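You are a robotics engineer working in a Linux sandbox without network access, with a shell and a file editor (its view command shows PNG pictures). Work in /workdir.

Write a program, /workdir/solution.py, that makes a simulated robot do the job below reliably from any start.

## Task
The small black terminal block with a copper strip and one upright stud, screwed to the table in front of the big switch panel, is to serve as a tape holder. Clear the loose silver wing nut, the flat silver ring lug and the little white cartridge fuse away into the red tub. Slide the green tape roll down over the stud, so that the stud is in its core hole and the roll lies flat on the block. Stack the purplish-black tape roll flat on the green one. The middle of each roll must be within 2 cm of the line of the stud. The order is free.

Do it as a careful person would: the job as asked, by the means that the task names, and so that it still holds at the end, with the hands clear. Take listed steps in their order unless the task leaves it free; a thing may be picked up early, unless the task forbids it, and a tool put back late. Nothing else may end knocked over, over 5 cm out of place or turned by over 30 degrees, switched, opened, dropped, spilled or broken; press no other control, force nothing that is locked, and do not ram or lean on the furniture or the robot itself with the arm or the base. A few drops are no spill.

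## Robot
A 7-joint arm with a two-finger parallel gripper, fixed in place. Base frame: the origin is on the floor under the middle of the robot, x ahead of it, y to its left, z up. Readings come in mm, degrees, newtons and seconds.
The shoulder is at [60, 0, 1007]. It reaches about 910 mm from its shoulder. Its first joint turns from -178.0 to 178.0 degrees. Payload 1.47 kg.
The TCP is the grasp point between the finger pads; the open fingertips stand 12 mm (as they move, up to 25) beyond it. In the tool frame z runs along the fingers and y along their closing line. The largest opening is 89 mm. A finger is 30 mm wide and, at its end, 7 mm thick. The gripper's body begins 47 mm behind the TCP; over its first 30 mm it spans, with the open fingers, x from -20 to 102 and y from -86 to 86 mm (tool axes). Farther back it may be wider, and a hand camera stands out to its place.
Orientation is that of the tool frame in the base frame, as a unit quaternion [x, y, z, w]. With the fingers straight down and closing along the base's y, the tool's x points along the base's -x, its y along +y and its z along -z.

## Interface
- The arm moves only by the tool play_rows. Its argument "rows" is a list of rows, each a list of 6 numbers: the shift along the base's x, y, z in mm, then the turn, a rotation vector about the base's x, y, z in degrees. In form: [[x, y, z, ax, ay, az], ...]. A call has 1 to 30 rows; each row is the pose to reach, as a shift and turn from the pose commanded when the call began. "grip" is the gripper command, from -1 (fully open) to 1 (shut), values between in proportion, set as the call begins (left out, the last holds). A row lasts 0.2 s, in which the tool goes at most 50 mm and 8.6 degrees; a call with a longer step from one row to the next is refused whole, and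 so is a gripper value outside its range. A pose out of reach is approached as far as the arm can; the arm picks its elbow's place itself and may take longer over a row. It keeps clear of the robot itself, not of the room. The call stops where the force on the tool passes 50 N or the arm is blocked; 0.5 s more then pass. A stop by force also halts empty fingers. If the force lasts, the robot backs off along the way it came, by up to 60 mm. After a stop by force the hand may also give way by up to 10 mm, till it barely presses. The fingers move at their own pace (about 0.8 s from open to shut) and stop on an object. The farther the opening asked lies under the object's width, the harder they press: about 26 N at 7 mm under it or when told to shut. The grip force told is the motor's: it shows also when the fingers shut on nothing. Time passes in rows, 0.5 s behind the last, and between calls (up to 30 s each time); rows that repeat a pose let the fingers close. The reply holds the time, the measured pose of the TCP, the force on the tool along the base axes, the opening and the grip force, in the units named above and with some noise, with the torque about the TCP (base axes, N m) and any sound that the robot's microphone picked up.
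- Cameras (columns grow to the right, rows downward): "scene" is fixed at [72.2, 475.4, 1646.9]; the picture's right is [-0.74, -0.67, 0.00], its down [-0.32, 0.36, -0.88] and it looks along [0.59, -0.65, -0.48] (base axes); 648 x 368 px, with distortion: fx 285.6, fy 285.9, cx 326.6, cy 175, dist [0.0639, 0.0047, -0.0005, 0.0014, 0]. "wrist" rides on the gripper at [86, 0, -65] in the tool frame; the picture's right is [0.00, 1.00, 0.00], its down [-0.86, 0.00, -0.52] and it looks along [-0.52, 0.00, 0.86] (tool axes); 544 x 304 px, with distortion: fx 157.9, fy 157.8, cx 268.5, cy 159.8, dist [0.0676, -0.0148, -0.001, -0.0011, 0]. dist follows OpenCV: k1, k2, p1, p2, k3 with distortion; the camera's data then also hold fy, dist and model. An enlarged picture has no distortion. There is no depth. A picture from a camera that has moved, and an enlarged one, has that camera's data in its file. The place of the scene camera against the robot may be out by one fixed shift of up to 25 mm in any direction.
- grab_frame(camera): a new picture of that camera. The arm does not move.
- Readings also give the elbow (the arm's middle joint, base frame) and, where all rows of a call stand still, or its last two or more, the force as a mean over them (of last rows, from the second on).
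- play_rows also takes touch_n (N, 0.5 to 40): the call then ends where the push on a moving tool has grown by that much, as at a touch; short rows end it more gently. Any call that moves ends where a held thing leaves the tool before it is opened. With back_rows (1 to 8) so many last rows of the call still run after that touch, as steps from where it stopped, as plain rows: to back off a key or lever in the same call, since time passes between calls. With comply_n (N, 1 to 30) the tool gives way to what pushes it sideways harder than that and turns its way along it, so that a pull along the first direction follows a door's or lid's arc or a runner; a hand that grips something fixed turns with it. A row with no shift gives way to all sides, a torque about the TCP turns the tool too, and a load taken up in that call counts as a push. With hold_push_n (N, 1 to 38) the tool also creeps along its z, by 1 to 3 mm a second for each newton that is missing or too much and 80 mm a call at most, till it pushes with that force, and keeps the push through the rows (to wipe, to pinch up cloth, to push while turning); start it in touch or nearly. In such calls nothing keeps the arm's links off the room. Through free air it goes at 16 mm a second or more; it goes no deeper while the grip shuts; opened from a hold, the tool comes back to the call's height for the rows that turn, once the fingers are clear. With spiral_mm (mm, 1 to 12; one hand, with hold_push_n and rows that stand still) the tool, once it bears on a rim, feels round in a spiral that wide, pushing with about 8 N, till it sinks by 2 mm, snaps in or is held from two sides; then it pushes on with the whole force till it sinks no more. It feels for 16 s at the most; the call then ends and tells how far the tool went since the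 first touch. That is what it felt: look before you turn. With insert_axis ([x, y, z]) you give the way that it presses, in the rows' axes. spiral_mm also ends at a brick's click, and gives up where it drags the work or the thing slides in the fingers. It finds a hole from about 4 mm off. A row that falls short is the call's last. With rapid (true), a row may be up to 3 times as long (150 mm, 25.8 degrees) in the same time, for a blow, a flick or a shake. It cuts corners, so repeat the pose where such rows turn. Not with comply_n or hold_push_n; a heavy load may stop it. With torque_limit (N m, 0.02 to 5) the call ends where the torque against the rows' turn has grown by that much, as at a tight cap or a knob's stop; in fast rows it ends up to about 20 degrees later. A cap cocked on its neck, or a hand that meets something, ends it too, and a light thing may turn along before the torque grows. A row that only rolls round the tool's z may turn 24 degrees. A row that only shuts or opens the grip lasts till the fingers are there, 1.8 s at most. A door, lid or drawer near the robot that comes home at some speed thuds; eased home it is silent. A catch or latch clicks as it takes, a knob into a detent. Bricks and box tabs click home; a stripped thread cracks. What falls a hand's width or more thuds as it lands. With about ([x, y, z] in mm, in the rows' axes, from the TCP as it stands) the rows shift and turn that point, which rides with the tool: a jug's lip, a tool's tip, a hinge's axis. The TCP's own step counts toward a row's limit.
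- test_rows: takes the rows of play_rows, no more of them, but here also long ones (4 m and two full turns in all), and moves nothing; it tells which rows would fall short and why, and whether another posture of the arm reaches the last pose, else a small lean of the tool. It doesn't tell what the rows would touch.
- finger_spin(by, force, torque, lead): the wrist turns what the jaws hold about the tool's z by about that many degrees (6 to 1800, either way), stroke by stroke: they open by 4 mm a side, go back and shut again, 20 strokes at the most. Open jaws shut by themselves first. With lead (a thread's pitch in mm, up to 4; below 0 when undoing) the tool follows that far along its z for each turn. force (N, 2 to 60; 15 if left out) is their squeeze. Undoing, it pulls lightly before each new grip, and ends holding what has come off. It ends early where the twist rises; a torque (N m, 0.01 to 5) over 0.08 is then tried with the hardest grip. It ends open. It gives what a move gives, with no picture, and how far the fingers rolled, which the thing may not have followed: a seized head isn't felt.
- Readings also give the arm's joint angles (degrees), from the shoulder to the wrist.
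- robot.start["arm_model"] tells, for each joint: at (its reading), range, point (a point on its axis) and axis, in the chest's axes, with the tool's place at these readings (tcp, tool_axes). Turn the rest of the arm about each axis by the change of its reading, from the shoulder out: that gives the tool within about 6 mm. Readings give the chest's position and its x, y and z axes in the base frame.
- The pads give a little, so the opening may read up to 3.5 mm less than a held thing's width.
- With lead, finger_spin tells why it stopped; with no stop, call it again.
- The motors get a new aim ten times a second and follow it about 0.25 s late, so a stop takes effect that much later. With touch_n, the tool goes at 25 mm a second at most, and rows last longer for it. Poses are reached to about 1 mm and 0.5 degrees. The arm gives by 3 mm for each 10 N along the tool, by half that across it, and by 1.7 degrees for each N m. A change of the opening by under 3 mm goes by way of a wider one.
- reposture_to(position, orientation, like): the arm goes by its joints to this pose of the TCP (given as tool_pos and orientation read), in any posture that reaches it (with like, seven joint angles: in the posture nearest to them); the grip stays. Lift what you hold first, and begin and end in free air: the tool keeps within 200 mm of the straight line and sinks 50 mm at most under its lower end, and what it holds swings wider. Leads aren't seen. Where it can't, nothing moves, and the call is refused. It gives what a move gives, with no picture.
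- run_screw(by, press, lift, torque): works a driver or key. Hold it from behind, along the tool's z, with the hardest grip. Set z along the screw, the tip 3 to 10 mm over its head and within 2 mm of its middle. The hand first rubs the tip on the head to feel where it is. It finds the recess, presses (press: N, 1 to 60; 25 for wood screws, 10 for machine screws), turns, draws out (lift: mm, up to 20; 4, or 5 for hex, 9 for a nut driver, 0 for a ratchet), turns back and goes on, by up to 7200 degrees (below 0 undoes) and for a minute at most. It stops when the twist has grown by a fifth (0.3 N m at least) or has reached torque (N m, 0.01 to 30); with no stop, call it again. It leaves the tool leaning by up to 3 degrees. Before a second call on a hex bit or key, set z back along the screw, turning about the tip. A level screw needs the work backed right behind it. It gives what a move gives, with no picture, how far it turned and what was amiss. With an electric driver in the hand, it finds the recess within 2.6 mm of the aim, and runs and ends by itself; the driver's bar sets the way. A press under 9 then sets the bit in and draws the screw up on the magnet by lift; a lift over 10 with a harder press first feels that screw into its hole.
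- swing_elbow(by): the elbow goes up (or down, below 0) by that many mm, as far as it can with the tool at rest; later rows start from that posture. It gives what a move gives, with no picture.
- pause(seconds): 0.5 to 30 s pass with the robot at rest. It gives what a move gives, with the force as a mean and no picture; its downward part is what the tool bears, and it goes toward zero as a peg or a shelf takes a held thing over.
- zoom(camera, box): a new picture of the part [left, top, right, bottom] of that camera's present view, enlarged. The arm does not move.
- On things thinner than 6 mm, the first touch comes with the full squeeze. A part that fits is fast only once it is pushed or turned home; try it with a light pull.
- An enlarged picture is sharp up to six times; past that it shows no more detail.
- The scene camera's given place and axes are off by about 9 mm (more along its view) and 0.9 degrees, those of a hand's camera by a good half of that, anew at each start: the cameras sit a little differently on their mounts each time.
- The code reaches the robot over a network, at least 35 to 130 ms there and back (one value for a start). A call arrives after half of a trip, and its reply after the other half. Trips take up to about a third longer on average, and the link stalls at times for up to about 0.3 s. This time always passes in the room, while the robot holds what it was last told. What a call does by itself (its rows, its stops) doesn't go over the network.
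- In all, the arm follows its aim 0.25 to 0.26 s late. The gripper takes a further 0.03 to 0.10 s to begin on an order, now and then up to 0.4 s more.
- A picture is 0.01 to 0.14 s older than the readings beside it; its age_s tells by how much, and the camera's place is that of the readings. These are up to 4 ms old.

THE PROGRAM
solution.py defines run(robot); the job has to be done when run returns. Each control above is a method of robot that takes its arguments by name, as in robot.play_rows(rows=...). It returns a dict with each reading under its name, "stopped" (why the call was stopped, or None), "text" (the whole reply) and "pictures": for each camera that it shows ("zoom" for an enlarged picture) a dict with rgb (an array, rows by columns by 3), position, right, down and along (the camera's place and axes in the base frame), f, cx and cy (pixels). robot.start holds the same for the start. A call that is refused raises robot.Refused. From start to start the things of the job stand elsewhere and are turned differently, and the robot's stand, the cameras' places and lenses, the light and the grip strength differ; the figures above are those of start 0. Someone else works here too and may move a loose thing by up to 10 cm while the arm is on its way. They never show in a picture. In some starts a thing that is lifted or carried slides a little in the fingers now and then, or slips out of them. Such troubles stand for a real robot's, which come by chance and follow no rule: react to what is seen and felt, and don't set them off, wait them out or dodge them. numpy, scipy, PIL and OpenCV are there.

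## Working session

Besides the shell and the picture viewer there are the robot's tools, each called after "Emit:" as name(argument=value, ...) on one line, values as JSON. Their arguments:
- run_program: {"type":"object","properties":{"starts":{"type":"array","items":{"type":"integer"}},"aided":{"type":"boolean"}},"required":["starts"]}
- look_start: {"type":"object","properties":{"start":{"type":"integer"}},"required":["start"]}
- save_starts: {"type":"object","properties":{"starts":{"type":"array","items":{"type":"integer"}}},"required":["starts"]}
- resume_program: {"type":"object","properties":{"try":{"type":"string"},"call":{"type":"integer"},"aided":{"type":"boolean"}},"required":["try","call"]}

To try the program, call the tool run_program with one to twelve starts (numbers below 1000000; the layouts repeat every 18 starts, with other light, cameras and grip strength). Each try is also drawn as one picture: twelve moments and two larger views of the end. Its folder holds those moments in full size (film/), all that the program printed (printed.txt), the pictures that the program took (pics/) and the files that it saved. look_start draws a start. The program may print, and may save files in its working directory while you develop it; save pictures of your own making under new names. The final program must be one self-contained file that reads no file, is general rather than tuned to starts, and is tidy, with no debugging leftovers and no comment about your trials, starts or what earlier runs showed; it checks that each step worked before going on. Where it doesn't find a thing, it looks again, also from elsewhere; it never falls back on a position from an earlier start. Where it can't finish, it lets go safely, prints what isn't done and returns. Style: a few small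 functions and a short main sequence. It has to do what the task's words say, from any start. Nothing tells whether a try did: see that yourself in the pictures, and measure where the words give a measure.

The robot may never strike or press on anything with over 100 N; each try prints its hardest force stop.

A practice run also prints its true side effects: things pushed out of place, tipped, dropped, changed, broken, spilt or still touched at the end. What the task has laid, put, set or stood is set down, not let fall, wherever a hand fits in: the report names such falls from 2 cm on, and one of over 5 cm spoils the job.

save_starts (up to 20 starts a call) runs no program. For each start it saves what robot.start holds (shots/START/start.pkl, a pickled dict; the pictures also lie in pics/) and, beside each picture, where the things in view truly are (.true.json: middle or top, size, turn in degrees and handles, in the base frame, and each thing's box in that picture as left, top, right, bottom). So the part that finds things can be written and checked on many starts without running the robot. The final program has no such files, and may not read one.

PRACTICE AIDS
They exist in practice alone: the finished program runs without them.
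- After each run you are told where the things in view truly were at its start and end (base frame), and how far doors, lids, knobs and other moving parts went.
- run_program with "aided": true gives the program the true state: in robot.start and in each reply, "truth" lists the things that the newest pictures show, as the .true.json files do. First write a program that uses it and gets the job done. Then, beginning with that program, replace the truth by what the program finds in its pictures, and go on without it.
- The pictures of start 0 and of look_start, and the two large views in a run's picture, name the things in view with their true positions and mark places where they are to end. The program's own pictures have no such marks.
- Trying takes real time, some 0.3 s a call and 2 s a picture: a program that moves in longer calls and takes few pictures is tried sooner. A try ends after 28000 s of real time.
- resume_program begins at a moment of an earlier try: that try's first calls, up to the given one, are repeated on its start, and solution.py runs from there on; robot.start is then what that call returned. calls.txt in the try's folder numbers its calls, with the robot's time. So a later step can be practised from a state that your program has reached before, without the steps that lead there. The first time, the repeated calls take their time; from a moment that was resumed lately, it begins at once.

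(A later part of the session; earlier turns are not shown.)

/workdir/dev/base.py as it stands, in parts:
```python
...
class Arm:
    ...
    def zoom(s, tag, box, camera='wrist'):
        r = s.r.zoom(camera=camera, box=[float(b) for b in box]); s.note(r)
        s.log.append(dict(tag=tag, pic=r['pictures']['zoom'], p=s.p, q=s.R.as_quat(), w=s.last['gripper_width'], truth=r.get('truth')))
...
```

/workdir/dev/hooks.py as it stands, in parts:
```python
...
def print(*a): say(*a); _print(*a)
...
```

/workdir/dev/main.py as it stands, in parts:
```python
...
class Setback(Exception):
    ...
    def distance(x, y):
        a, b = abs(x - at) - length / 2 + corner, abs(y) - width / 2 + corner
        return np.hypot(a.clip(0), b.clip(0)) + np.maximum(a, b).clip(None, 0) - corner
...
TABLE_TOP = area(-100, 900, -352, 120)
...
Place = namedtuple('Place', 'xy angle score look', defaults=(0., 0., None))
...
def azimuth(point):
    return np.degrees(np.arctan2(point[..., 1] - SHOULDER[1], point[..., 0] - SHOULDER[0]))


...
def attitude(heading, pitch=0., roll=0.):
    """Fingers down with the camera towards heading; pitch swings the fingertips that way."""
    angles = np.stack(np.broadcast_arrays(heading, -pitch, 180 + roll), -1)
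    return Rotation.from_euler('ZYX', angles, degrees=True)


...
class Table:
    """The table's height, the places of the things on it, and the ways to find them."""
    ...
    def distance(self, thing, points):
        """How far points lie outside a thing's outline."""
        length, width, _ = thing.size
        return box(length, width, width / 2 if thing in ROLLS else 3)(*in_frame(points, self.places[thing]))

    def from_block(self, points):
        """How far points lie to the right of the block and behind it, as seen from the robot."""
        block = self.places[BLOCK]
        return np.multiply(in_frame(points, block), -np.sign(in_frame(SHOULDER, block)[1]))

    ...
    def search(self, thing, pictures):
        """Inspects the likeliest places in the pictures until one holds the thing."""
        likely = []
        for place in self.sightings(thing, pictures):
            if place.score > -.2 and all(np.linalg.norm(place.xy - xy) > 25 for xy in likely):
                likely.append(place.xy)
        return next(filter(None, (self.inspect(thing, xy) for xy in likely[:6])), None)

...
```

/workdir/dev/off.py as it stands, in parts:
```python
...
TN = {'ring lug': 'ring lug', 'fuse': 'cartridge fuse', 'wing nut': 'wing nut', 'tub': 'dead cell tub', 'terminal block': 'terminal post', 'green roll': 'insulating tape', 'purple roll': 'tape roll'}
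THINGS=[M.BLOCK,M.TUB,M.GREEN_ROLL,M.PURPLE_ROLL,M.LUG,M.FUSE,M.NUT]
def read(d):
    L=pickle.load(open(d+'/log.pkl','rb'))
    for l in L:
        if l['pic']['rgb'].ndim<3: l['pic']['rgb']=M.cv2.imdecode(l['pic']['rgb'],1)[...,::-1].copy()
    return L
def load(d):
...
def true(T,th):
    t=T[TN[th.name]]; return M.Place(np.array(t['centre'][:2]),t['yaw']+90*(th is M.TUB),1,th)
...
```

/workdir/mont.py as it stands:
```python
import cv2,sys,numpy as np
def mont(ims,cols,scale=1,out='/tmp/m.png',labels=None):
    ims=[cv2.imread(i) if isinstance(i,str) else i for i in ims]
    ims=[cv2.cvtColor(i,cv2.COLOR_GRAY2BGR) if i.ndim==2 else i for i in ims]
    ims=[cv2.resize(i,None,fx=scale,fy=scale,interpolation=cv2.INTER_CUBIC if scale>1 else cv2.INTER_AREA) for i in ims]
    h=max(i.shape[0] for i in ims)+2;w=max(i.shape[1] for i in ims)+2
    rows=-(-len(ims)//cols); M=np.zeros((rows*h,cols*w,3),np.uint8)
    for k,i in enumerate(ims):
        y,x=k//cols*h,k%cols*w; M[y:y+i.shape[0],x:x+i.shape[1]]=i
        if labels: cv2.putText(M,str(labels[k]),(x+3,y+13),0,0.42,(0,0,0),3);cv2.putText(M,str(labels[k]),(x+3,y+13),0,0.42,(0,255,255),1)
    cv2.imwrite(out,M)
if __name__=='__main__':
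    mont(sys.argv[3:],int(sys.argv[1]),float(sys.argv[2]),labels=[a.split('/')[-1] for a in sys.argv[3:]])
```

View /tmp/m.png

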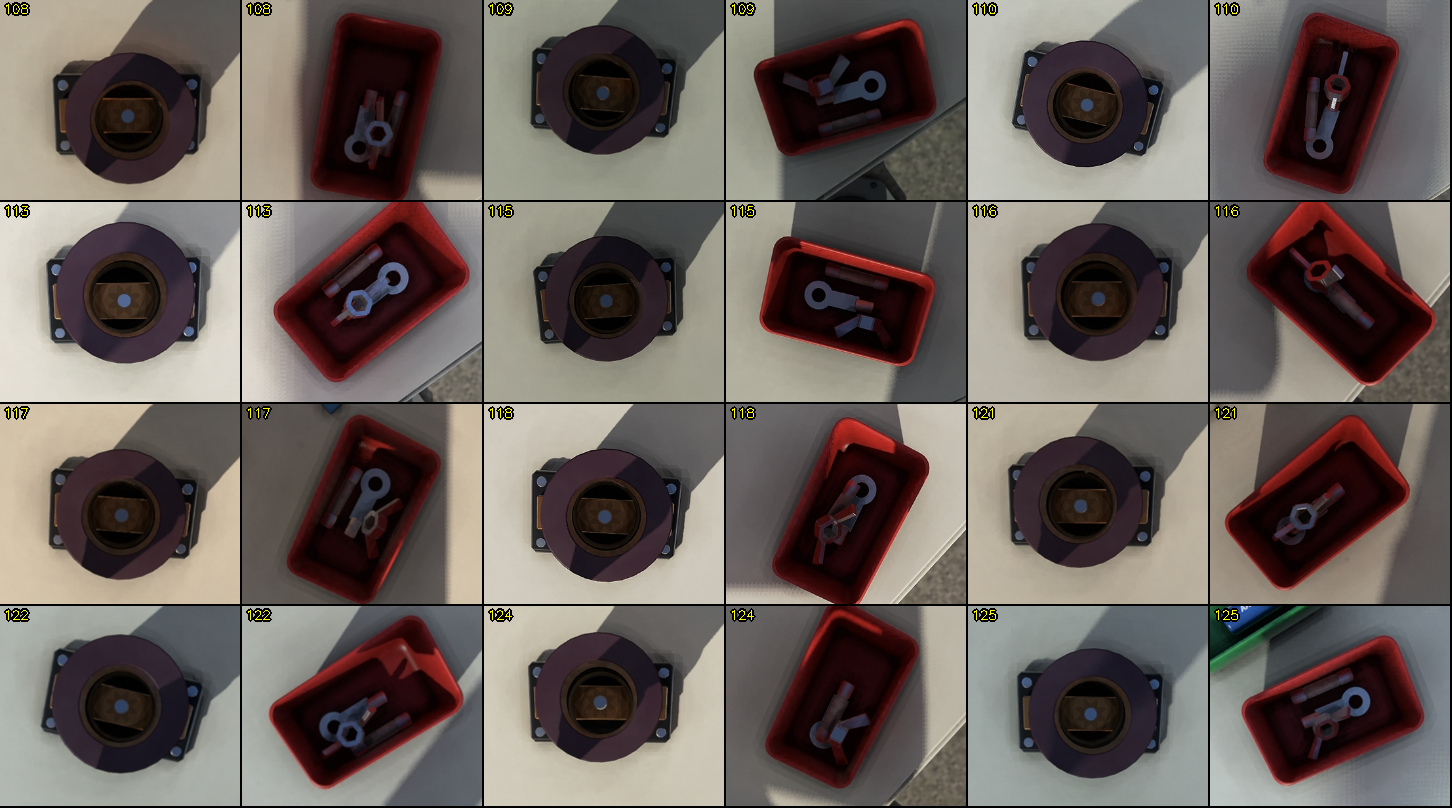

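```bash
cd /workdir/dev; python3 - <<'EOF'
import cv2,glob,json,numpy as np
from mont import mont
ims=[];lab=[]
for s in (109,116,118,121,124,125,117):
    d=f'../runs/036_start{s}'
    f=sorted(glob.glob(d+'/pics/*zoom.png'))[19:]
    P=[json.load(open(x[:-3]+'json')) for x in f]
    key=[k for k in P[0] if 'pos' in k][0]
    print(s,' '.join('%d:(%d,%d%s)'%(i,*p[key][:2],',W' if p[key][2]>1230 else '') for i,p in enumerate(P)))
EOF
```

```text
109 0:(440,-270) 1:(618,-76) 2:(438,-274) 3:(511,-293) 4:(523,-297) 5:(438,-273) 6:(438,-273) 7:(438,-273) 8:(755,-30) 9:(437,-273) 10:(439,-274) 11:(439,-274) 12:(511,-9) 13:(438,-273) 14:(438,-271) 15:(577,35) 16:(737,50) 17:(737,51) 18:(456,-163) 19:(738,50) 20:(439,-272) 21:(436,-273,W)
116 0:(442,-490) 1:(427,-266) 2:(440,-493) 3:(443,-490) 4:(442,-491) 5:(649,-27) 6:(438,-489) 7:(441,-493) 8:(441,-493) 9:(466,-416) 10:(440,-491) 11:(464,-412) 12:(519,-370) 13:(443,-491) 14:(439,-491) 15:(573,-38) 16:(742,1) 17:(743,1) 18:(474,-104) 19:(742,4) 20:(441,-490) 21:(445,-490,W)
118 0:(625,-49) 1:(411,96) 2:(621,-48) 3:(620,-46) 4:(620,-47) 5:(473,401) 6:(621,-47) 7:(619,-48) 8:(619,-47) 9:(504,346) 10:(621,-47) 11:(621,-45) 12:(386,328) 13:(388,327) 14:(347,295) 15:(490,489) 16:(490,490) 17:(624,165) 18:(490,487) 19:(620,-47) 20:(621,-46,W)
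121 0:(569,-260) 1:(375,-269) 2:(565,-259) 3:(402,-273) 4:(376,-262) 5:(569,-258) 6:(567,-257) 7:(567,-257) 8:(748,10) 9:(567,-256) 10:(567,-256) 11:(567,-256) 12:(486,-457) 13:(568,-258) 14:(491,-456) 15:(549,-416) 16:(567,-256) 17:(566,-258) 18:(517,-29) 19:(688,0) 20:(688,0) 21:(573,-142) 22:(687,0) 23:(568,-259) 24:(566,-258,W)
124 0:(407,-423) 1:(594,-366) 2:(407,-422) 3:(593,-364) 4:(596,-278) 5:(409,-422) 6:(408,-423) 7:(409,-422) 8:(730,-32) 9:(409,-422) 10:(408,-423) 11:(408,-422) 12:(533,-102) 13:(408,-422) 14:(408,-423) 15:(545,-13) 16:(686,0) 17:(686,0) 18:(496,-224) 19:(686,-1) 20:(408,-422) 21:(408,-423,W)
125 0:(229,-607) 1:(510,-589) 2:(230,-609) 3:(227,-608) 4:(227,-608) 5:(490,-359) 6:(229,-610) 7:(229,-610) 8:(228,-611) 9:(429,-431) 10:(232,-608) 11:(436,-462) 12:(427,-450) 13:(227,-606) 14:(228,-610) 15:(377,-362) 16:(526,-450) 17:(526,-448) 18:(109,-411) 19:(525,-450) 20:(226,-610) 21:(227,-609,W)
117 0:(534,-493) 1:(604,-485) 2:(436,-244) 3:(610,-482) 4:(611,-481) 5:(611,-482) 6:(652,-86) 7:(610,-481) 8:(610,-482) 9:(610,-484) 10:(509,-198) 11:(609,-483) 12:(610,-481) 13:(604,39) 14:(736,50) 15:(736,50) 16:(528,-102) 17:(736,52) 18:(609,-482) 19:(609,-482,W)
```

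```bash
cd /workdir/dev; python3 - <<'EOF'
import cv2,glob,json,numpy as np
from mont import mont
ims=[];lab=[]
for s,ids in {116:(9,11,12),118:(12,13,14),121:(12,14,15),124:(1,3,4),109:(1,3,4),'121':(1,3,4),125:(9,11,12)}.items():
    f=sorted(glob.glob(f'../runs/036_start{s}/pics/*zoom.png'))[19:]
    for i in ids: ims.append(cv2.resize(cv2.imread(f[i]),(250,141),interpolation=cv2.INTER_AREA)); lab.append(f'{s}/{i}')
mont(ims,6,1,labels=lab)
EOF
```

```text
(no output)
```

View /tmp/m.png

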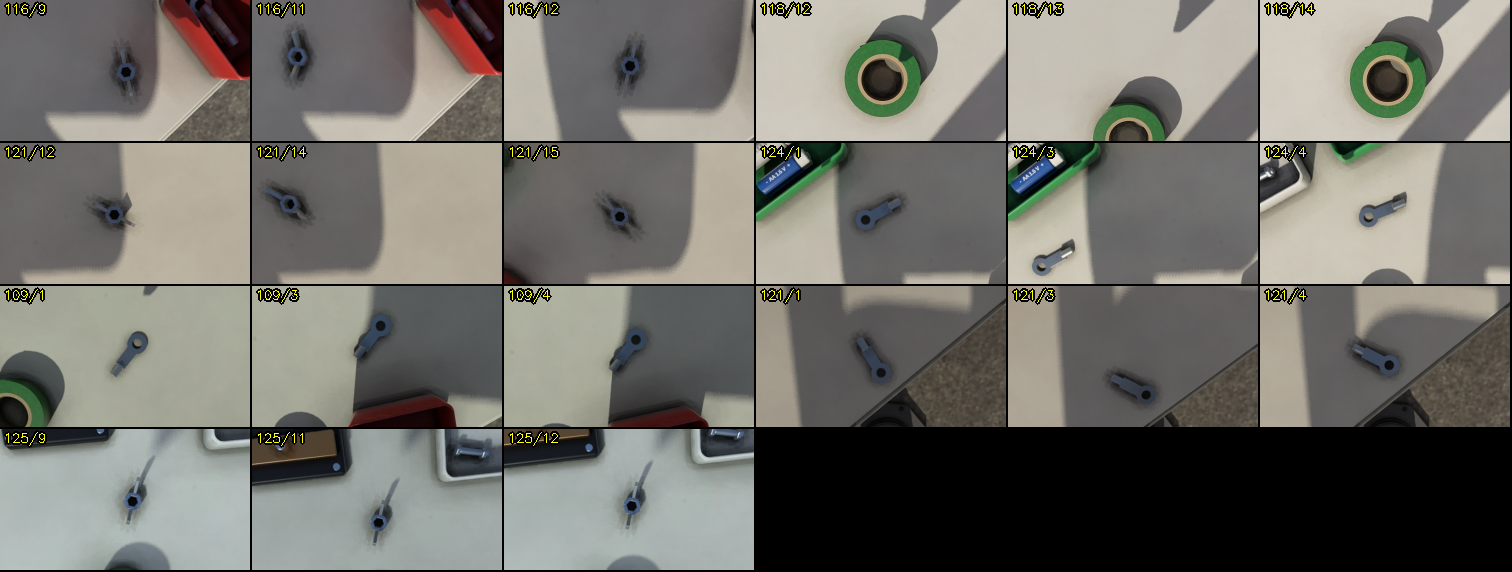

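```bash
cd /workdir/dev; cat > edge.py <<'EOF'
from off import *
import re
S={}
for f in sorted(glob.glob('../runs/0*_start*/log.pkl'),reverse=True):
    k=int(f.split('start')[1].split('/')[0])%18
    if k in S or int(f.split('/')[2][:3])<11: continue
    try: t,P,T,L=load(f[:-8])
    except Exception: continue
    if all(TN[th.name] in T for th in THINGS): S[k]={th.name:(true(T,th).xy,true(T,th).angle) for th in THINGS}
pickle.dump(S,open('layouts.pkl','wb'))
for k in sorted(S):
    t=M.Table(None); t.places={th:M.Place(*S[k][th.name],1,th) for th in THINGS}
    xy=t.places[M.TUB].xy; rot=M.attitude(M.azimuth(xy),20)
    tip=np.r_[xy,190]-rot.apply([86,0,-65])+rot.apply([0,0,25])
    print(k,'tub',t.from_block(xy).round(0),'tips',t.from_block(tip).round(0),'h',round(tip[2]),'edge %.0f'%-M.TABLE_TOP(*t.from_block(tip)),'tub dist %.0f'%t.distance(M.TUB,tip))
EOF
python3 edge.py
python3 - <<'EOF'
import glob,re,collections
C=collections.Counter()
for f in sorted(glob.glob('/workdir/runs/0[123]*_start*/trace.txt')):
    last=None
    for l in open(f):
        m=re.search(r'\[(\d+)\] feel',l)
        if m: last=int(m[1])
        m=re.search(r'!! call (\d+) stopped in row (\d+): the held thing left',l)
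        if m: C[int(m[1])-last-1]+=1; print(f.split('/')[3],int(m[1])-last-1,'row',m[2],end='; ')
print(C)
EOF
```

```text
0 tub [ 314. -257.] tips [ 284. -297.] h 76 edge 55 tub dist 7
1 tub [ 325. -299.] tips [ 296. -340.] h 76 edge 12 tub dist 23
2 tub [ 390. -254.] tips [ 360. -294.] h 76 edge 58 tub dist 5
3 tub [ 457. -303.] tips [ 416. -332.] h 76 edge 20 tub dist 7
4 tub [ 513. -268.] tips [ 480. -306.] h 76 edge 46 tub dist 5
5 tub [ 270. -281.] tips [ 239. -321.] h 76 edge 31 tub dist 14
6 tub [ 218. -218.] tips [ 195. -262.] h 76 edge 90 tub dist 21
7 tub [ 198. -250.] tips [ 175. -294.] h 76 edge 58 tub dist 24
8 tub [ 493. -302.] tips [ 453. -332.] h 76 edge 20 tub dist 12
9 tub [ 545. -205.] tips [ 509. -240.] h 76 edge 112 tub dist 3
10 tub [ 470. -286.] tips [ 432. -319.] h 76 edge 33 tub dist 2
11 tub [ 379. -181.] tips [ 351. -222.] h 76 edge 130 tub dist 9
12 tub [ 504. -148.] tips [ 468. -183.] h 76 edge 169 tub dist 23
13 tub [ 257. -120.] tips [ 234. -165.] h 76 edge 187 tub dist 15
14 tub [ 158. -150.] tips [ 157. -200.] h 76 edge 152 tub dist 17
15 tub [ 523. -255.] tips [ 482. -284.] h 76 edge 68 tub dist 2
16 tub [ 423. -278.] tips [ 385. -310.] h 76 edge 42 tub dist 2
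17 tub [322. -98.] tips [ 298. -141.] h 76 edge 211 tub dist 20
020_start29 1 row 7; 020_start29 2 row 1; 021_start36 2 row 1; 022_start58 2 row 9; 022_start58 1 row 7; 022_start58 1 row 7; 023_start58 1 row 7; 025_start44 2 row 8; 025_start44 2 row 8; 025_start45 2 row 11; 025_start45 1 row 6; 025_start45 1 row 6; 025_start54 1 row 6; 025_start54 2 row 14; 025_start54 1 row 6; 031_start45 1 row 7; 031_start45 1 row 7; 031_start54 1 row 7; 031_start54 2 row 8; 032_start70 1 row 7; 032_start70 4 row 1; 032_start70 1 row 7; 032_start70 1 row 7; 033_start61 1 row 7; 033_start61 3 row 3; 034_start76 1 row 7; 034_start76 2 row 4; 034_start84 2 row 1; 034_start84 1 row 7; Counter({1: 17, 2: 10, 4: 1, 3: 1})
```

```bash
cd /workdir; cmp solution.py dev/main.py && cmp solution.py runs/036_start108/solution.py && echo same
```

```text
same
```

Emit:
run_program(starts=[111,112,114,119,120,123])

```text
start 111: the program ran to its end; ended at 284 s after 165 calls; force stops 0; side effects: none; picture: runs/037_start111/film.png
truly, at the start (base frame, mm): wing nut middle [406.0, -347.0, 949.0], turned 147.0 degrees; dead cell tub middle [387.0, -457.0, 962.0], turned -149.0 degrees; ring lug middle [401.0, -52.0, 943.0], turned -105.0 degrees; cartridge fuse middle [725.0, 55.0, 943.0], turned -107.0 degrees; insulating tape middle [549.0, -16.0, 949.0], turned -91.0 degrees; terminal post middle [690.0, 0.0, 953.0], turned -90.0 degrees; tape roll middle [482.0, -139.0, 950.0], turned 15.0 degrees
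truly, at the end (base frame, mm): wing nut middle [388.0, -446.0, 955.0], turned 99.0 degrees; dead cell tub middle [387.0, -457.0, 962.0], turned -149.0 degrees; ring lug middle [388.0, -463.0, 947.0], turned 125.0 degrees; cartridge fuse middle [400.0, -446.0, 947.0], turned 125.0 degrees; insulating tape middle [689.0, 0.0, 964.0], turned -90.0 degrees; terminal post middle [690.0, 0.0, 953.0], turned -90.0 degrees; tape roll middle [688.0, -1.0, 984.0], turned 35.0 degrees; test key middle [668.0, -480.0, 968.0], slid to -0.0 (shut 0.0, open 3.0); AA cell middle [667.0, -320.0, 951.0], turned -90.0 degrees; AA cell middle [690.0, -320.0, 951.0], turned -90.0 degrees; cell tray middle [690.0, -320.0, 951.0], turned -90.0 degrees; cell tester middle [710.0, -460.0, 958.0], turned -90.0 degrees; AA cell middle [713.0, -320.0, 951.0], turned -90.0 degrees; minus contact middle [745.0, -432.0, 969.0], slid to -0.0 (shut 0.0, open 4.0)
truly, parts that move: test key slides from 0 (shut) to 3 (open) mm: -0 at the start, -0 to -0 on the way, -0 at the end; minus contact slides from 0 (shut) to 4 (open) mm: -0 at the start, -0 to -0 on the way, -0 at the end; main switch turns from 0 (shut) to 90 (open) degrees: 0 at the start, 0 to 0 on the way, 0 at the end; nav lamp switch turns from -15 (shut) to 15 (open) degrees: -15 at the start, -15 to -15 on the way, -15 at the end; blower switch turns from -15 (shut) to 15 (open) degrees: -15 at the start, -15 to -15 on the way, -15 at the end; top tool cabinet drawer slides from 0 (shut) to 375 (open) mm: 0 at the start, 0 to 0 on the way, 0 at the end; plus contact slides from 0 (shut) to 0 (open) mm: -0 at the start, -0 to -0 on the way, -0 at the end
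Setback: the fingers did not get hold of the wing nut

start 112: the program ran to its end; ended at 272 s after 162 calls; force stops 0; side effects: none; picture: runs/037_start112/film.png
truly, at the start (base frame, mm): wing nut middle [395.0, 394.0, 949.0], turned 172.0 degrees; dead cell tub middle [555.0, 42.0, 962.0], turned 112.0 degrees; ring lug middle [524.0, 571.0, 943.0], turned 38.0 degrees; cartridge fuse middle [456.0, 543.0, 943.0], turned 16.0 degrees; insulating tape middle [318.0, 491.0, 949.0], turned -85.0 degrees; terminal post middle [382.0, 594.0, 953.0], turned -45.0 degrees; tape roll middle [187.0, 433.0, 950.0], turned 171.0 degrees
truly, at the end (base frame, mm): wing nut middle [562.0, 47.0, 958.0], turned -158.0 degrees; dead cell tub middle [555.0, 42.0, 962.0], turned 112.0 degrees; ring lug middle [554.0, 41.0, 947.0], turned 23.0 degrees; cartridge fuse middle [548.0, 50.0, 949.0], turned 41.0 degrees; insulating tape middle [382.0, 596.0, 964.0], turned -83.0 degrees; terminal post middle [382.0, 594.0, 953.0], turned -45.0 degrees; tape roll middle [382.0, 594.0, 984.0], turned 164.0 degrees; test key middle [706.0, 239.0, 968.0], slid to -0.0 (shut 0.0, open 3.0); AA cell middle [592.0, 352.0, 951.0], turned -45.0 degrees; cell tester middle [721.0, 283.0, 958.0], turned -45.0 degrees; AA cell middle [608.0, 368.0, 951.0], turned -45.0 degrees; cell tray middle [608.0, 368.0, 951.0], turned -45.0 degrees; plus contact middle [766.0, 288.0, 969.0], slid to -0.0 (shut 0.0, open 0.0); minus contact middle [726.0, 328.0, 969.0], slid to -0.0 (shut 0.0, open 4.0); battery cable stub middle [848.0, 100.0, 950.0], turned -37.0 degrees; AA cell middle [624.0, 384.0, 951.0], turned -45.0 degrees
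truly, parts that move: test key slides from 0 (shut) to 3 (open) mm: -0 at the start, -0 to -0 on the way, -0 at the end; plus contact slides from 0 (shut) to 0 (open) mm: -0 at the start, -0 to -0 on the way, -0 at the end; minus contact slides from 0 (shut) to 4 (open) mm: -0 at the start, -0 to -0 on the way, -0 at the end; main switch turns from 0 (shut) to 90 (open) degrees: 0 at the start, 0 to 0 on the way, 0 at the end; nav lamp switch turns from -15 (shut) to 15 (open) degrees: -15 at the start, -15 to -15 on the way, -15 at the end; blower switch turns from -15 (shut) to 15 (open) degrees: -15 at the start, -15 to -15 on the way, -15 at the end
Setback: the fingers did not get hold of the wing nut

start 114: the program ran to its end; ended at 249 s after 148 calls; force stops 0; side effects: none; picture: runs/037_start114/film.png
truly, at the start (base frame, mm): wing nut middle [513.0, -413.0, 949.0], turned -27.0 degrees; dead cell tub middle [572.0, -268.0, 962.0], turned 176.0 degrees; ring lug middle [699.0, -92.0, 943.0], turned 143.0 degrees; cartridge fuse middle [852.0, -137.0, 943.0], turned 19.0 degrees; insulating tape middle [620.0, -80.0, 949.0], turned -90.0 degrees; terminal post middle [790.0, -50.0, 953.0], turned -90.0 degrees; tape roll middle [687.0, -267.0, 950.0], turned 81.0 degrees
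truly, at the end (base frame, mm): wing nut middle [571.0, -261.0, 958.0], turned -94.0 degrees; dead cell tub middle [572.0, -268.0, 962.0], turned 176.0 degrees; ring lug middle [571.0, -272.0, 947.0], turned 88.0 degrees; cartridge fuse middle [589.0, -273.0, 947.0], turned -94.0 degrees; insulating tape middle [791.0, -50.0, 964.0], turned -84.0 degrees; terminal post middle [790.0, -50.0, 953.0], turned -90.0 degrees; tape roll middle [790.0, -51.0, 984.0], turned 98.0 degrees; machine screw middle [774.0, -246.0, 948.0], turned -92.0 degrees; machine screw middle [772.0, -204.0, 948.0], turned -102.0 degrees; screw tray middle [790.0, -230.0, 951.0], turned -90.0 degrees; AA cell middle [767.0, -370.0, 951.0], turned -90.0 degrees; machine screw middle [807.0, -246.0, 948.0], turned -72.0 degrees; machine screw middle [805.0, -204.0, 948.0], turned -82.0 degrees; AA cell middle [790.0, -370.0, 951.0], turned -90.0 degrees; cell tray middle [790.0, -370.0, 951.0], turned -90.0 degrees; AA cell middle [813.0, -370.0, 951.0], turned -90.0 degrees
truly, parts that move: main switch turns from 0 (shut) to 90 (open) degrees: 0 at the start, 0 to 0 on the way, 0 at the end; nav lamp switch turns from -15 (shut) to 15 (open) degrees: -15 at the start, -15 to -15 on the way, -15 at the end; blower switch turns from -15 (shut) to 15 (open) degrees: -15 at the start, -15 to -15 on the way, -15 at the end; minus contact slides from 0 (shut) to 4 (open) mm: -0 at the start, -0 to -0 on the way, -0 at the end

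start 119: the program ran to its end; ended at 251 s after 149 calls; force stops 0; side effects: none; picture: runs/037_start119/film.png
truly, at the start (base frame, mm): wing nut middle [500.0, -352.0, 949.0], turned -78.0 degrees; dead cell tub middle [609.0, -379.0, 962.0], turned 13.0 degrees; ring lug middle [481.0, -184.0, 943.0], turned -3.0 degrees; insulating tape middle [633.0, -16.0, 949.0], turned 149.0 degrees; terminal post middle [790.0, 0.0, 953.0], turned -90.0 degrees; tape roll middle [561.0, -208.0, 950.0], turned -9.0 degrees
truly, at the end (base frame, mm): wing nut middle [615.0, -396.0, 956.0], turned 104.0 degrees; dead cell tub middle [610.0, -379.0, 962.0], turned 14.0 degrees; ring lug middle [608.0, -368.0, 947.0], turned -78.0 degrees; cartridge fuse middle [627.0, -371.0, 947.0], turned 104.0 degrees; insulating tape middle [790.0, 1.0, 964.0], turned 150.0 degrees; terminal post middle [790.0, 0.0, 953.0], turned -90.0 degrees; tape roll middle [790.0, 0.0, 984.0], turned 10.0 degrees; AA cell middle [767.0, -320.0, 951.0], turned -90.0 degrees; AA cell middle [790.0, -320.0, 951.0], turned -90.0 degrees; test key middle [768.0, -480.0, 968.0], slid to -0.0 (shut 0.0, open 3.0); cell tray middle [790.0, -320.0, 951.0], turned -90.0 degrees; AA cell middle [813.0, -320.0, 951.0], turned -90.0 degrees; machine screw middle [774.0, -196.0, 948.0], turned -92.0 degrees; cell tester middle [810.0, -460.0, 958.0], turned -90.0 degrees; screw tray middle [790.0, -180.0, 951.0], turned -90.0 degrees; machine screw middle [772.0, -154.0, 948.0], turned -102.0 degrees
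truly, parts that move: main switch turns from 0 (shut) to 90 (open) degrees: 0 at the start, 0 to 0 on the way, 0 at the end; nav lamp switch turns from -15 (shut) to 15 (open) degrees: -15 at the start, -15 to -15 on the way, -15 at the end; blower switch turns from -15 (shut) to 15 (open) degrees: -15 at the start, -15 to -15 on the way, -15 at the end; float switch turns from 0 (shut) to 35 (open) degrees: -0 at the start, -0 to -0 on the way, -0 at the end; test key slides from 0 (shut) to 3 (open) mm: -0 at the start, -0 to -0 on the way, -0 at the end

start 120: the program ran to its end; ended at 290 s after 163 calls; force stops 0; side effects: none; picture: runs/037_start120/film.png
truly, at the start (base frame, mm): wing nut middle [362.0, -99.0, 949.0], turned 26.0 degrees; dead cell tub middle [542.0, -504.0, 962.0], turned -30.0 degrees; ring lug middle [430.0, -58.0, 943.0], turned 143.0 degrees; cartridge fuse middle [764.0, -45.0, 943.0], turned -126.0 degrees; insulating tape middle [516.0, -47.0, 949.0], turned 168.0 degrees; terminal post middle [690.0, 0.0, 953.0], turned -90.0 degrees; tape roll middle [463.0, -164.0, 950.0], turned 80.0 degrees
truly, at the end (base frame, mm): wing nut middle [521.0, -513.0, 953.0], turned 60.0 degrees; dead cell tub middle [542.0, -504.0, 962.0], turned -30.0 degrees; ring lug middle [540.0, -513.0, 947.0], turned 61.0 degrees; cartridge fuse middle [541.0, -511.0, 952.0], turned 61.0 degrees; insulating tape middle [689.0, 0.0, 964.0], turned 178.0 degrees; terminal post middle [690.0, 0.0, 953.0], turned -90.0 degrees; tape roll middle [689.0, 0.0, 984.0], turned 100.0 degrees; test key middle [668.0, -480.0, 968.0], slid to -0.0 (shut 0.0, open 3.0); cell tester middle [710.0, -460.0, 958.0], turned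 -90.0 degrees; AA cell middle [667.0, -320.0, 951.0], turned -90.0 degrees; minus contact middle [745.0, -432.0, 969.0], slid to -0.0 (shut 0.0, open 4.0); plus contact middle [745.0, -488.0, 969.0], slid to -0.0 (shut 0.0, open 0.0); AA cell middle [690.0, -320.0, 951.0], turned -90.0 degrees; cell tray middle [690.0, -320.0, 951.0], turned -90.0 degrees; AA cell middle [713.0, -320.0, 951.0], turned -90.0 degrees; battery cable stub middle [670.0, -680.0, 950.0], turned -82.0 degrees
truly, parts that move: test key slides from 0 (shut) to 3 (open) mm: -0 at the start, -0 to -0 on the way, -0 at the end; minus contact slides from 0 (shut) to 4 (open) mm: -0 at the start, -0 to -0 on the way, -0 at the end; main switch turns from 0 (shut) to 90 (open) degrees: 0 at the start, 0 to 0 on the way, 0 at the end; nav lamp switch turns from -15 (shut) to 15 (open) degrees: -15 at the start, -15 to -15 on the way, -15 at the end; blower switch turns from -15 (shut) to 15 (open) degrees: -15 at the start, -15 to -15 on the way, -15 at the end; top tool cabinet drawer slides from 0 (shut) to 375 (open) mm: 0 at the start, 0 to 0 on the way, 0 at the end; plus contact slides from 0 (shut) to 0 (open) mm: -0 at the start, -0 to -0 on the way, -0 at the end
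Setback: stopped in row 7: the held thing left the tool; the commanded pose is now the measured one

start 123: the program ran to its end; ended at 369 s after 216 calls; force stops 0; side effects: none; picture: runs/037_start123/film.png
truly, at the start (base frame, mm): wing nut middle [400.0, -408.0, 949.0], turned 171.0 degrees; dead cell tub middle [435.0, -523.0, 962.0], turned -117.0 degrees; ring lug middle [421.0, -6.0, 943.0], turned 14.0 degrees; cartridge fuse middle [712.0, -81.0, 943.0], turned -111.0 degrees; insulating tape middle [542.0, -11.0, 949.0], turned -35.0 degrees; terminal post middle [690.0, 0.0, 953.0], turned -90.0 degrees; tape roll middle [521.0, -340.0, 950.0], turned 41.0 degrees; AA cell middle [667.0, -320.0, 951.0], turned -90.0 degrees; AA cell middle [690.0, -320.0, 951.0], turned -90.0 degrees; cell tray middle [690.0, -320.0, 951.0], turned -90.0 degrees; screw tray middle [690.0, -180.0, 951.0], turned -90.0 degrees; AA cell middle [713.0, -320.0, 951.0], turned -90.0 degrees; machine screw middle [705.0, -154.0, 948.0], turned -82.0 degrees
truly, at the end (base frame, mm): wing nut middle [437.0, -509.0, 954.0], turned 153.0 degrees; dead cell tub middle [435.0, -523.0, 962.0], turned -117.0 degrees; ring lug middle [427.0, -531.0, 950.0], turned -36.0 degrees; cartridge fuse middle [433.0, -521.0, 947.0], turned 152.0 degrees; insulating tape middle [689.0, 0.0, 964.0], turned -38.0 degrees; terminal post middle [690.0, 0.0, 953.0], turned -90.0 degrees; tape roll middle [692.0, 0.0, 984.0], turned 76.0 degrees; test key middle [668.0, -480.0, 968.0], slid to -0.0 (shut 0.0, open 3.0); AA cell middle [667.0, -320.0, 951.0], turned -90.0 degrees; cell tester middle [710.0, -460.0, 958.0], turned -90.0 degrees; AA cell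 middle [690.0, -320.0, 951.0], turned -90.0 degrees; cell tray middle [690.0, -320.0, 951.0], turned -90.0 degrees; plus contact middle [745.0, -488.0, 969.0], slid to -0.0 (shut 0.0, open 0.0); minus contact middle [745.0, -432.0, 969.0], slid to -0.0 (shut 0.0, open 4.0); battery cable stub middle [670.0, -680.0, 950.0], turned -82.0 degrees; AA cell middle [713.0, -320.0, 951.0], turned -90.0 degrees
truly, parts that move: top tool cabinet drawer slides from 0 (shut) to 375 (open) mm: 0 at the start, 0 to 0 on the way, 0 at the end; main switch turns from 0 (shut) to 90 (open) degrees: 0 at the start, 0 to 0 on the way, 0 at the end; nav lamp switch turns from -15 (shut) to 15 (open) degrees: -15 at the start, -15 to -15 on the way, -15 at the end; blower switch turns from -15 (shut) to 15 (open) degrees: -15 at the start, -15 to -15 on the way, -15 at the end; blower fan turns from 0 (shut) to 360 (open) degrees: 0 at the start, 0 to 0 on the way, 0 at the end; test key slides from 0 (shut) to 3 (open) mm: -0 at the start, -0 to -0 on the way, -0 at the end; minus contact slides from 0 (shut) to 4 (open) mm: -0 at the start, -0 to -0 on the way, -0 at the end; plus contact slides from 0 (shut) to 0 (open) mm: -0 at the start, -0 to -0 on the way, -0 at the end
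Setback: stopped in row 10: the held thing left the tool; the commanded pose is now the measured one
Setback: stopped in row 9: the held thing left the tool; the commanded pose is now the measured one
Setback: stopped in row 7: the held thing left the tool; the commanded pose is now the measured one
Setback: the fingers did not get hold of the ring lug
```

```bash
cd /workdir/dev; python3 - <<'EOF'
s=open('ends.py').read()
a=s.index('E={'); b=s.index('for s,')
E='''E={111:[(388,-446,955),(387,-457,-149),(388,-463,947),(400,-446,947),(689,0,964),(690,0),(688,-1,984)],
112:[(562,47,958),(555,42,112),(554,41,947),(548,50,949),(382,596,964),(382,594),(382,594,984)],
114:[(571,-261,958),(572,-268,176),(571,-272,947),(589,-273,947),(791,-50,964),(790,-50),(790,-51,984)],
119:[(615,-396,956),(610,-379,14),(608,-368,947),(627,-371,947),(790,1,964),(790,0),(790,0,984)],
120:[(521,-513,953),(542,-504,-30),(540,-513,947),(541,-511,952),(689,0,964),(690,0),(689,0,984)],
123:[(437,-509,954),(435,-523,-117),(427,-531,950),(433,-521,947),(689,0,964),(690,0),(692,0,984)]}
'''
exec(s[:a]+E+s[b:])
import cv2,glob,json
from mont import mont
ims=[];lab=[]
for s in (111,112,114,119,120,123):
    d=f'../runs/037_start{s}'
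    f=sorted(glob.glob(d+'/pics/*zoom.png'))[19:]
    P=[json.load(open(x[:-3]+'json')) for x in f]
    key=[k for k in P[0] if 'pos' in k][0]
    if s in (111,112,120,123): print(s,' '.join('%d:(%d,%d%s)'%(i,*p[key][:2],',W' if p[key][2]>1230 else '') for i,p in enumerate(P)))
    for x in f[-3:-1]:
        i=cv2.imread(x); h,w=i.shape[:2]; ims.append(cv2.resize(i[:,w//2-h//2-30:w//2+h//2+30],(240,200))); lab.append(d[-3:])
mont(ims,6,1,labels=lab)
EOF
```

```text
111 in tub True [[-7, -9, 955], [2, 6, 947], [-17, -3, 947]] green 1.0 z964 purple 2.2 z984
112 in tub True [[2, -8, 958], [-1, 1, 947], [10, 3, 949]] green 2.0 z964 purple 0.0 z984
114 in tub True [[1, -7, 958], [1, 4, 947], [-17, 4, 947]] green 1.0 z964 purple 1.0 z984
119 in tub True [[1, -18, 956], [1, 11, 947], [18, 4, 947]] green 1.0 z964 purple 0.0 z984
120 in tub True [[-14, -18, 953], [3, -9, 947], [3, -7, 952]] green 1.0 z964 purple 1.0 z984
123 in tub True [[-13, -5, 954], [11, -3, 950], [-1, -3, 947]] green 1.0 z964 purple 2.0 z984
111 0:(385,-459) 1:(405,-46) 2:(388,-455) 3:(388,-453) 4:(388,-453) 5:(724,57) 6:(389,-454) 7:(387,-455) 8:(387,-455) 9:(402,-345) 10:(389,-453) 11:(406,-344) 12:(444,-390) 13:(389,-453) 14:(390,-453) 15:(549,-14) 16:(690,3) 17:(690,3) 18:(482,-136) 19:(689,5) 20:(389,-453) 21:(392,-452,W)
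112 0:(552,42) 1:(522,575) 2:(554,44) 3:(554,44) 4:(553,45) 5:(458,546) 6:(553,45) 7:(551,42) 8:(552,43) 9:(391,398) 10:(553,43) 11:(393,394) 12:(396,466) 13:(554,44) 14:(553,42) 15:(315,489) 16:(378,594) 17:(378,594) 18:(186,432) 19:(380,595) 20:(555,45) 21:(554,45,W)
120 0:(542,-499) 1:(429,-53) 2:(542,-500) 3:(421,-50) 4:(541,-501) 5:(541,-501) 6:(541,-500) 7:(762,-41) 8:(540,-501) 9:(540,-500) 10:(540,-500) 11:(362,-93) 12:(542,-499) 13:(542,-501) 14:(516,-44) 15:(687,3) 16:(687,3) 17:(462,-160) 18:(686,3) 19:(541,-500) 20:(540,-500,W)
123 0:(434,-527) 1:(419,-6) 2:(433,-523) 3:(442,-297) 4:(425,-215) 5:(432,-523) 6:(458,-454) 7:(381,-506) 8:(459,-453,W) 9:(440,-288) 10:(433,-522) 11:(452,-313) 12:(439,-286) 13:(433,-522) 14:(709,-83) 15:(433,-522) 16:(431,-523) 17:(431,-523) 18:(397,-408) 19:(434,-522) 20:(432,-521) 21:(540,-8) 22:(689,-1) 23:(688,-2) 24:(521,-340) 25:(686,0) 26:(433,-524) 27:(441,-286) 28:(484,-239) 29:(434,-522) 30:(435,-521) 31:(434,-522) 32:(432,-522,W)
```

View /tmp/m.png

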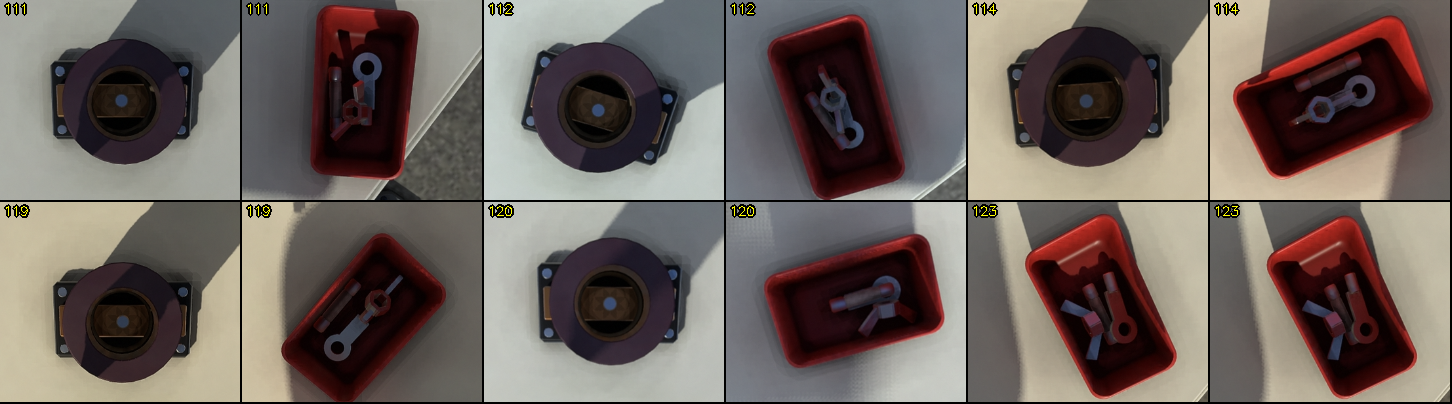

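```bash
cd /workdir; for d in runs/036_start* runs/037_start*; do cmp -s solution.py $d/solution.py || echo differs $d; done; grep -c 'left the tool' runs/03[67]_start*/printed.txt | grep -v ':0'; cat runs/03[67]_start*/printed.txt | grep -c 'did not get hold'; cat runs/03[67]_start*/printed.txt | grep -c 'Not done'
```

```text
runs/036_start109/printed.txt:1
runs/036_start121/printed.txt:1
runs/036_start125/printed.txt:1
runs/037_start120/printed.txt:1
runs/037_start123/printed.txt:3
7
0
```

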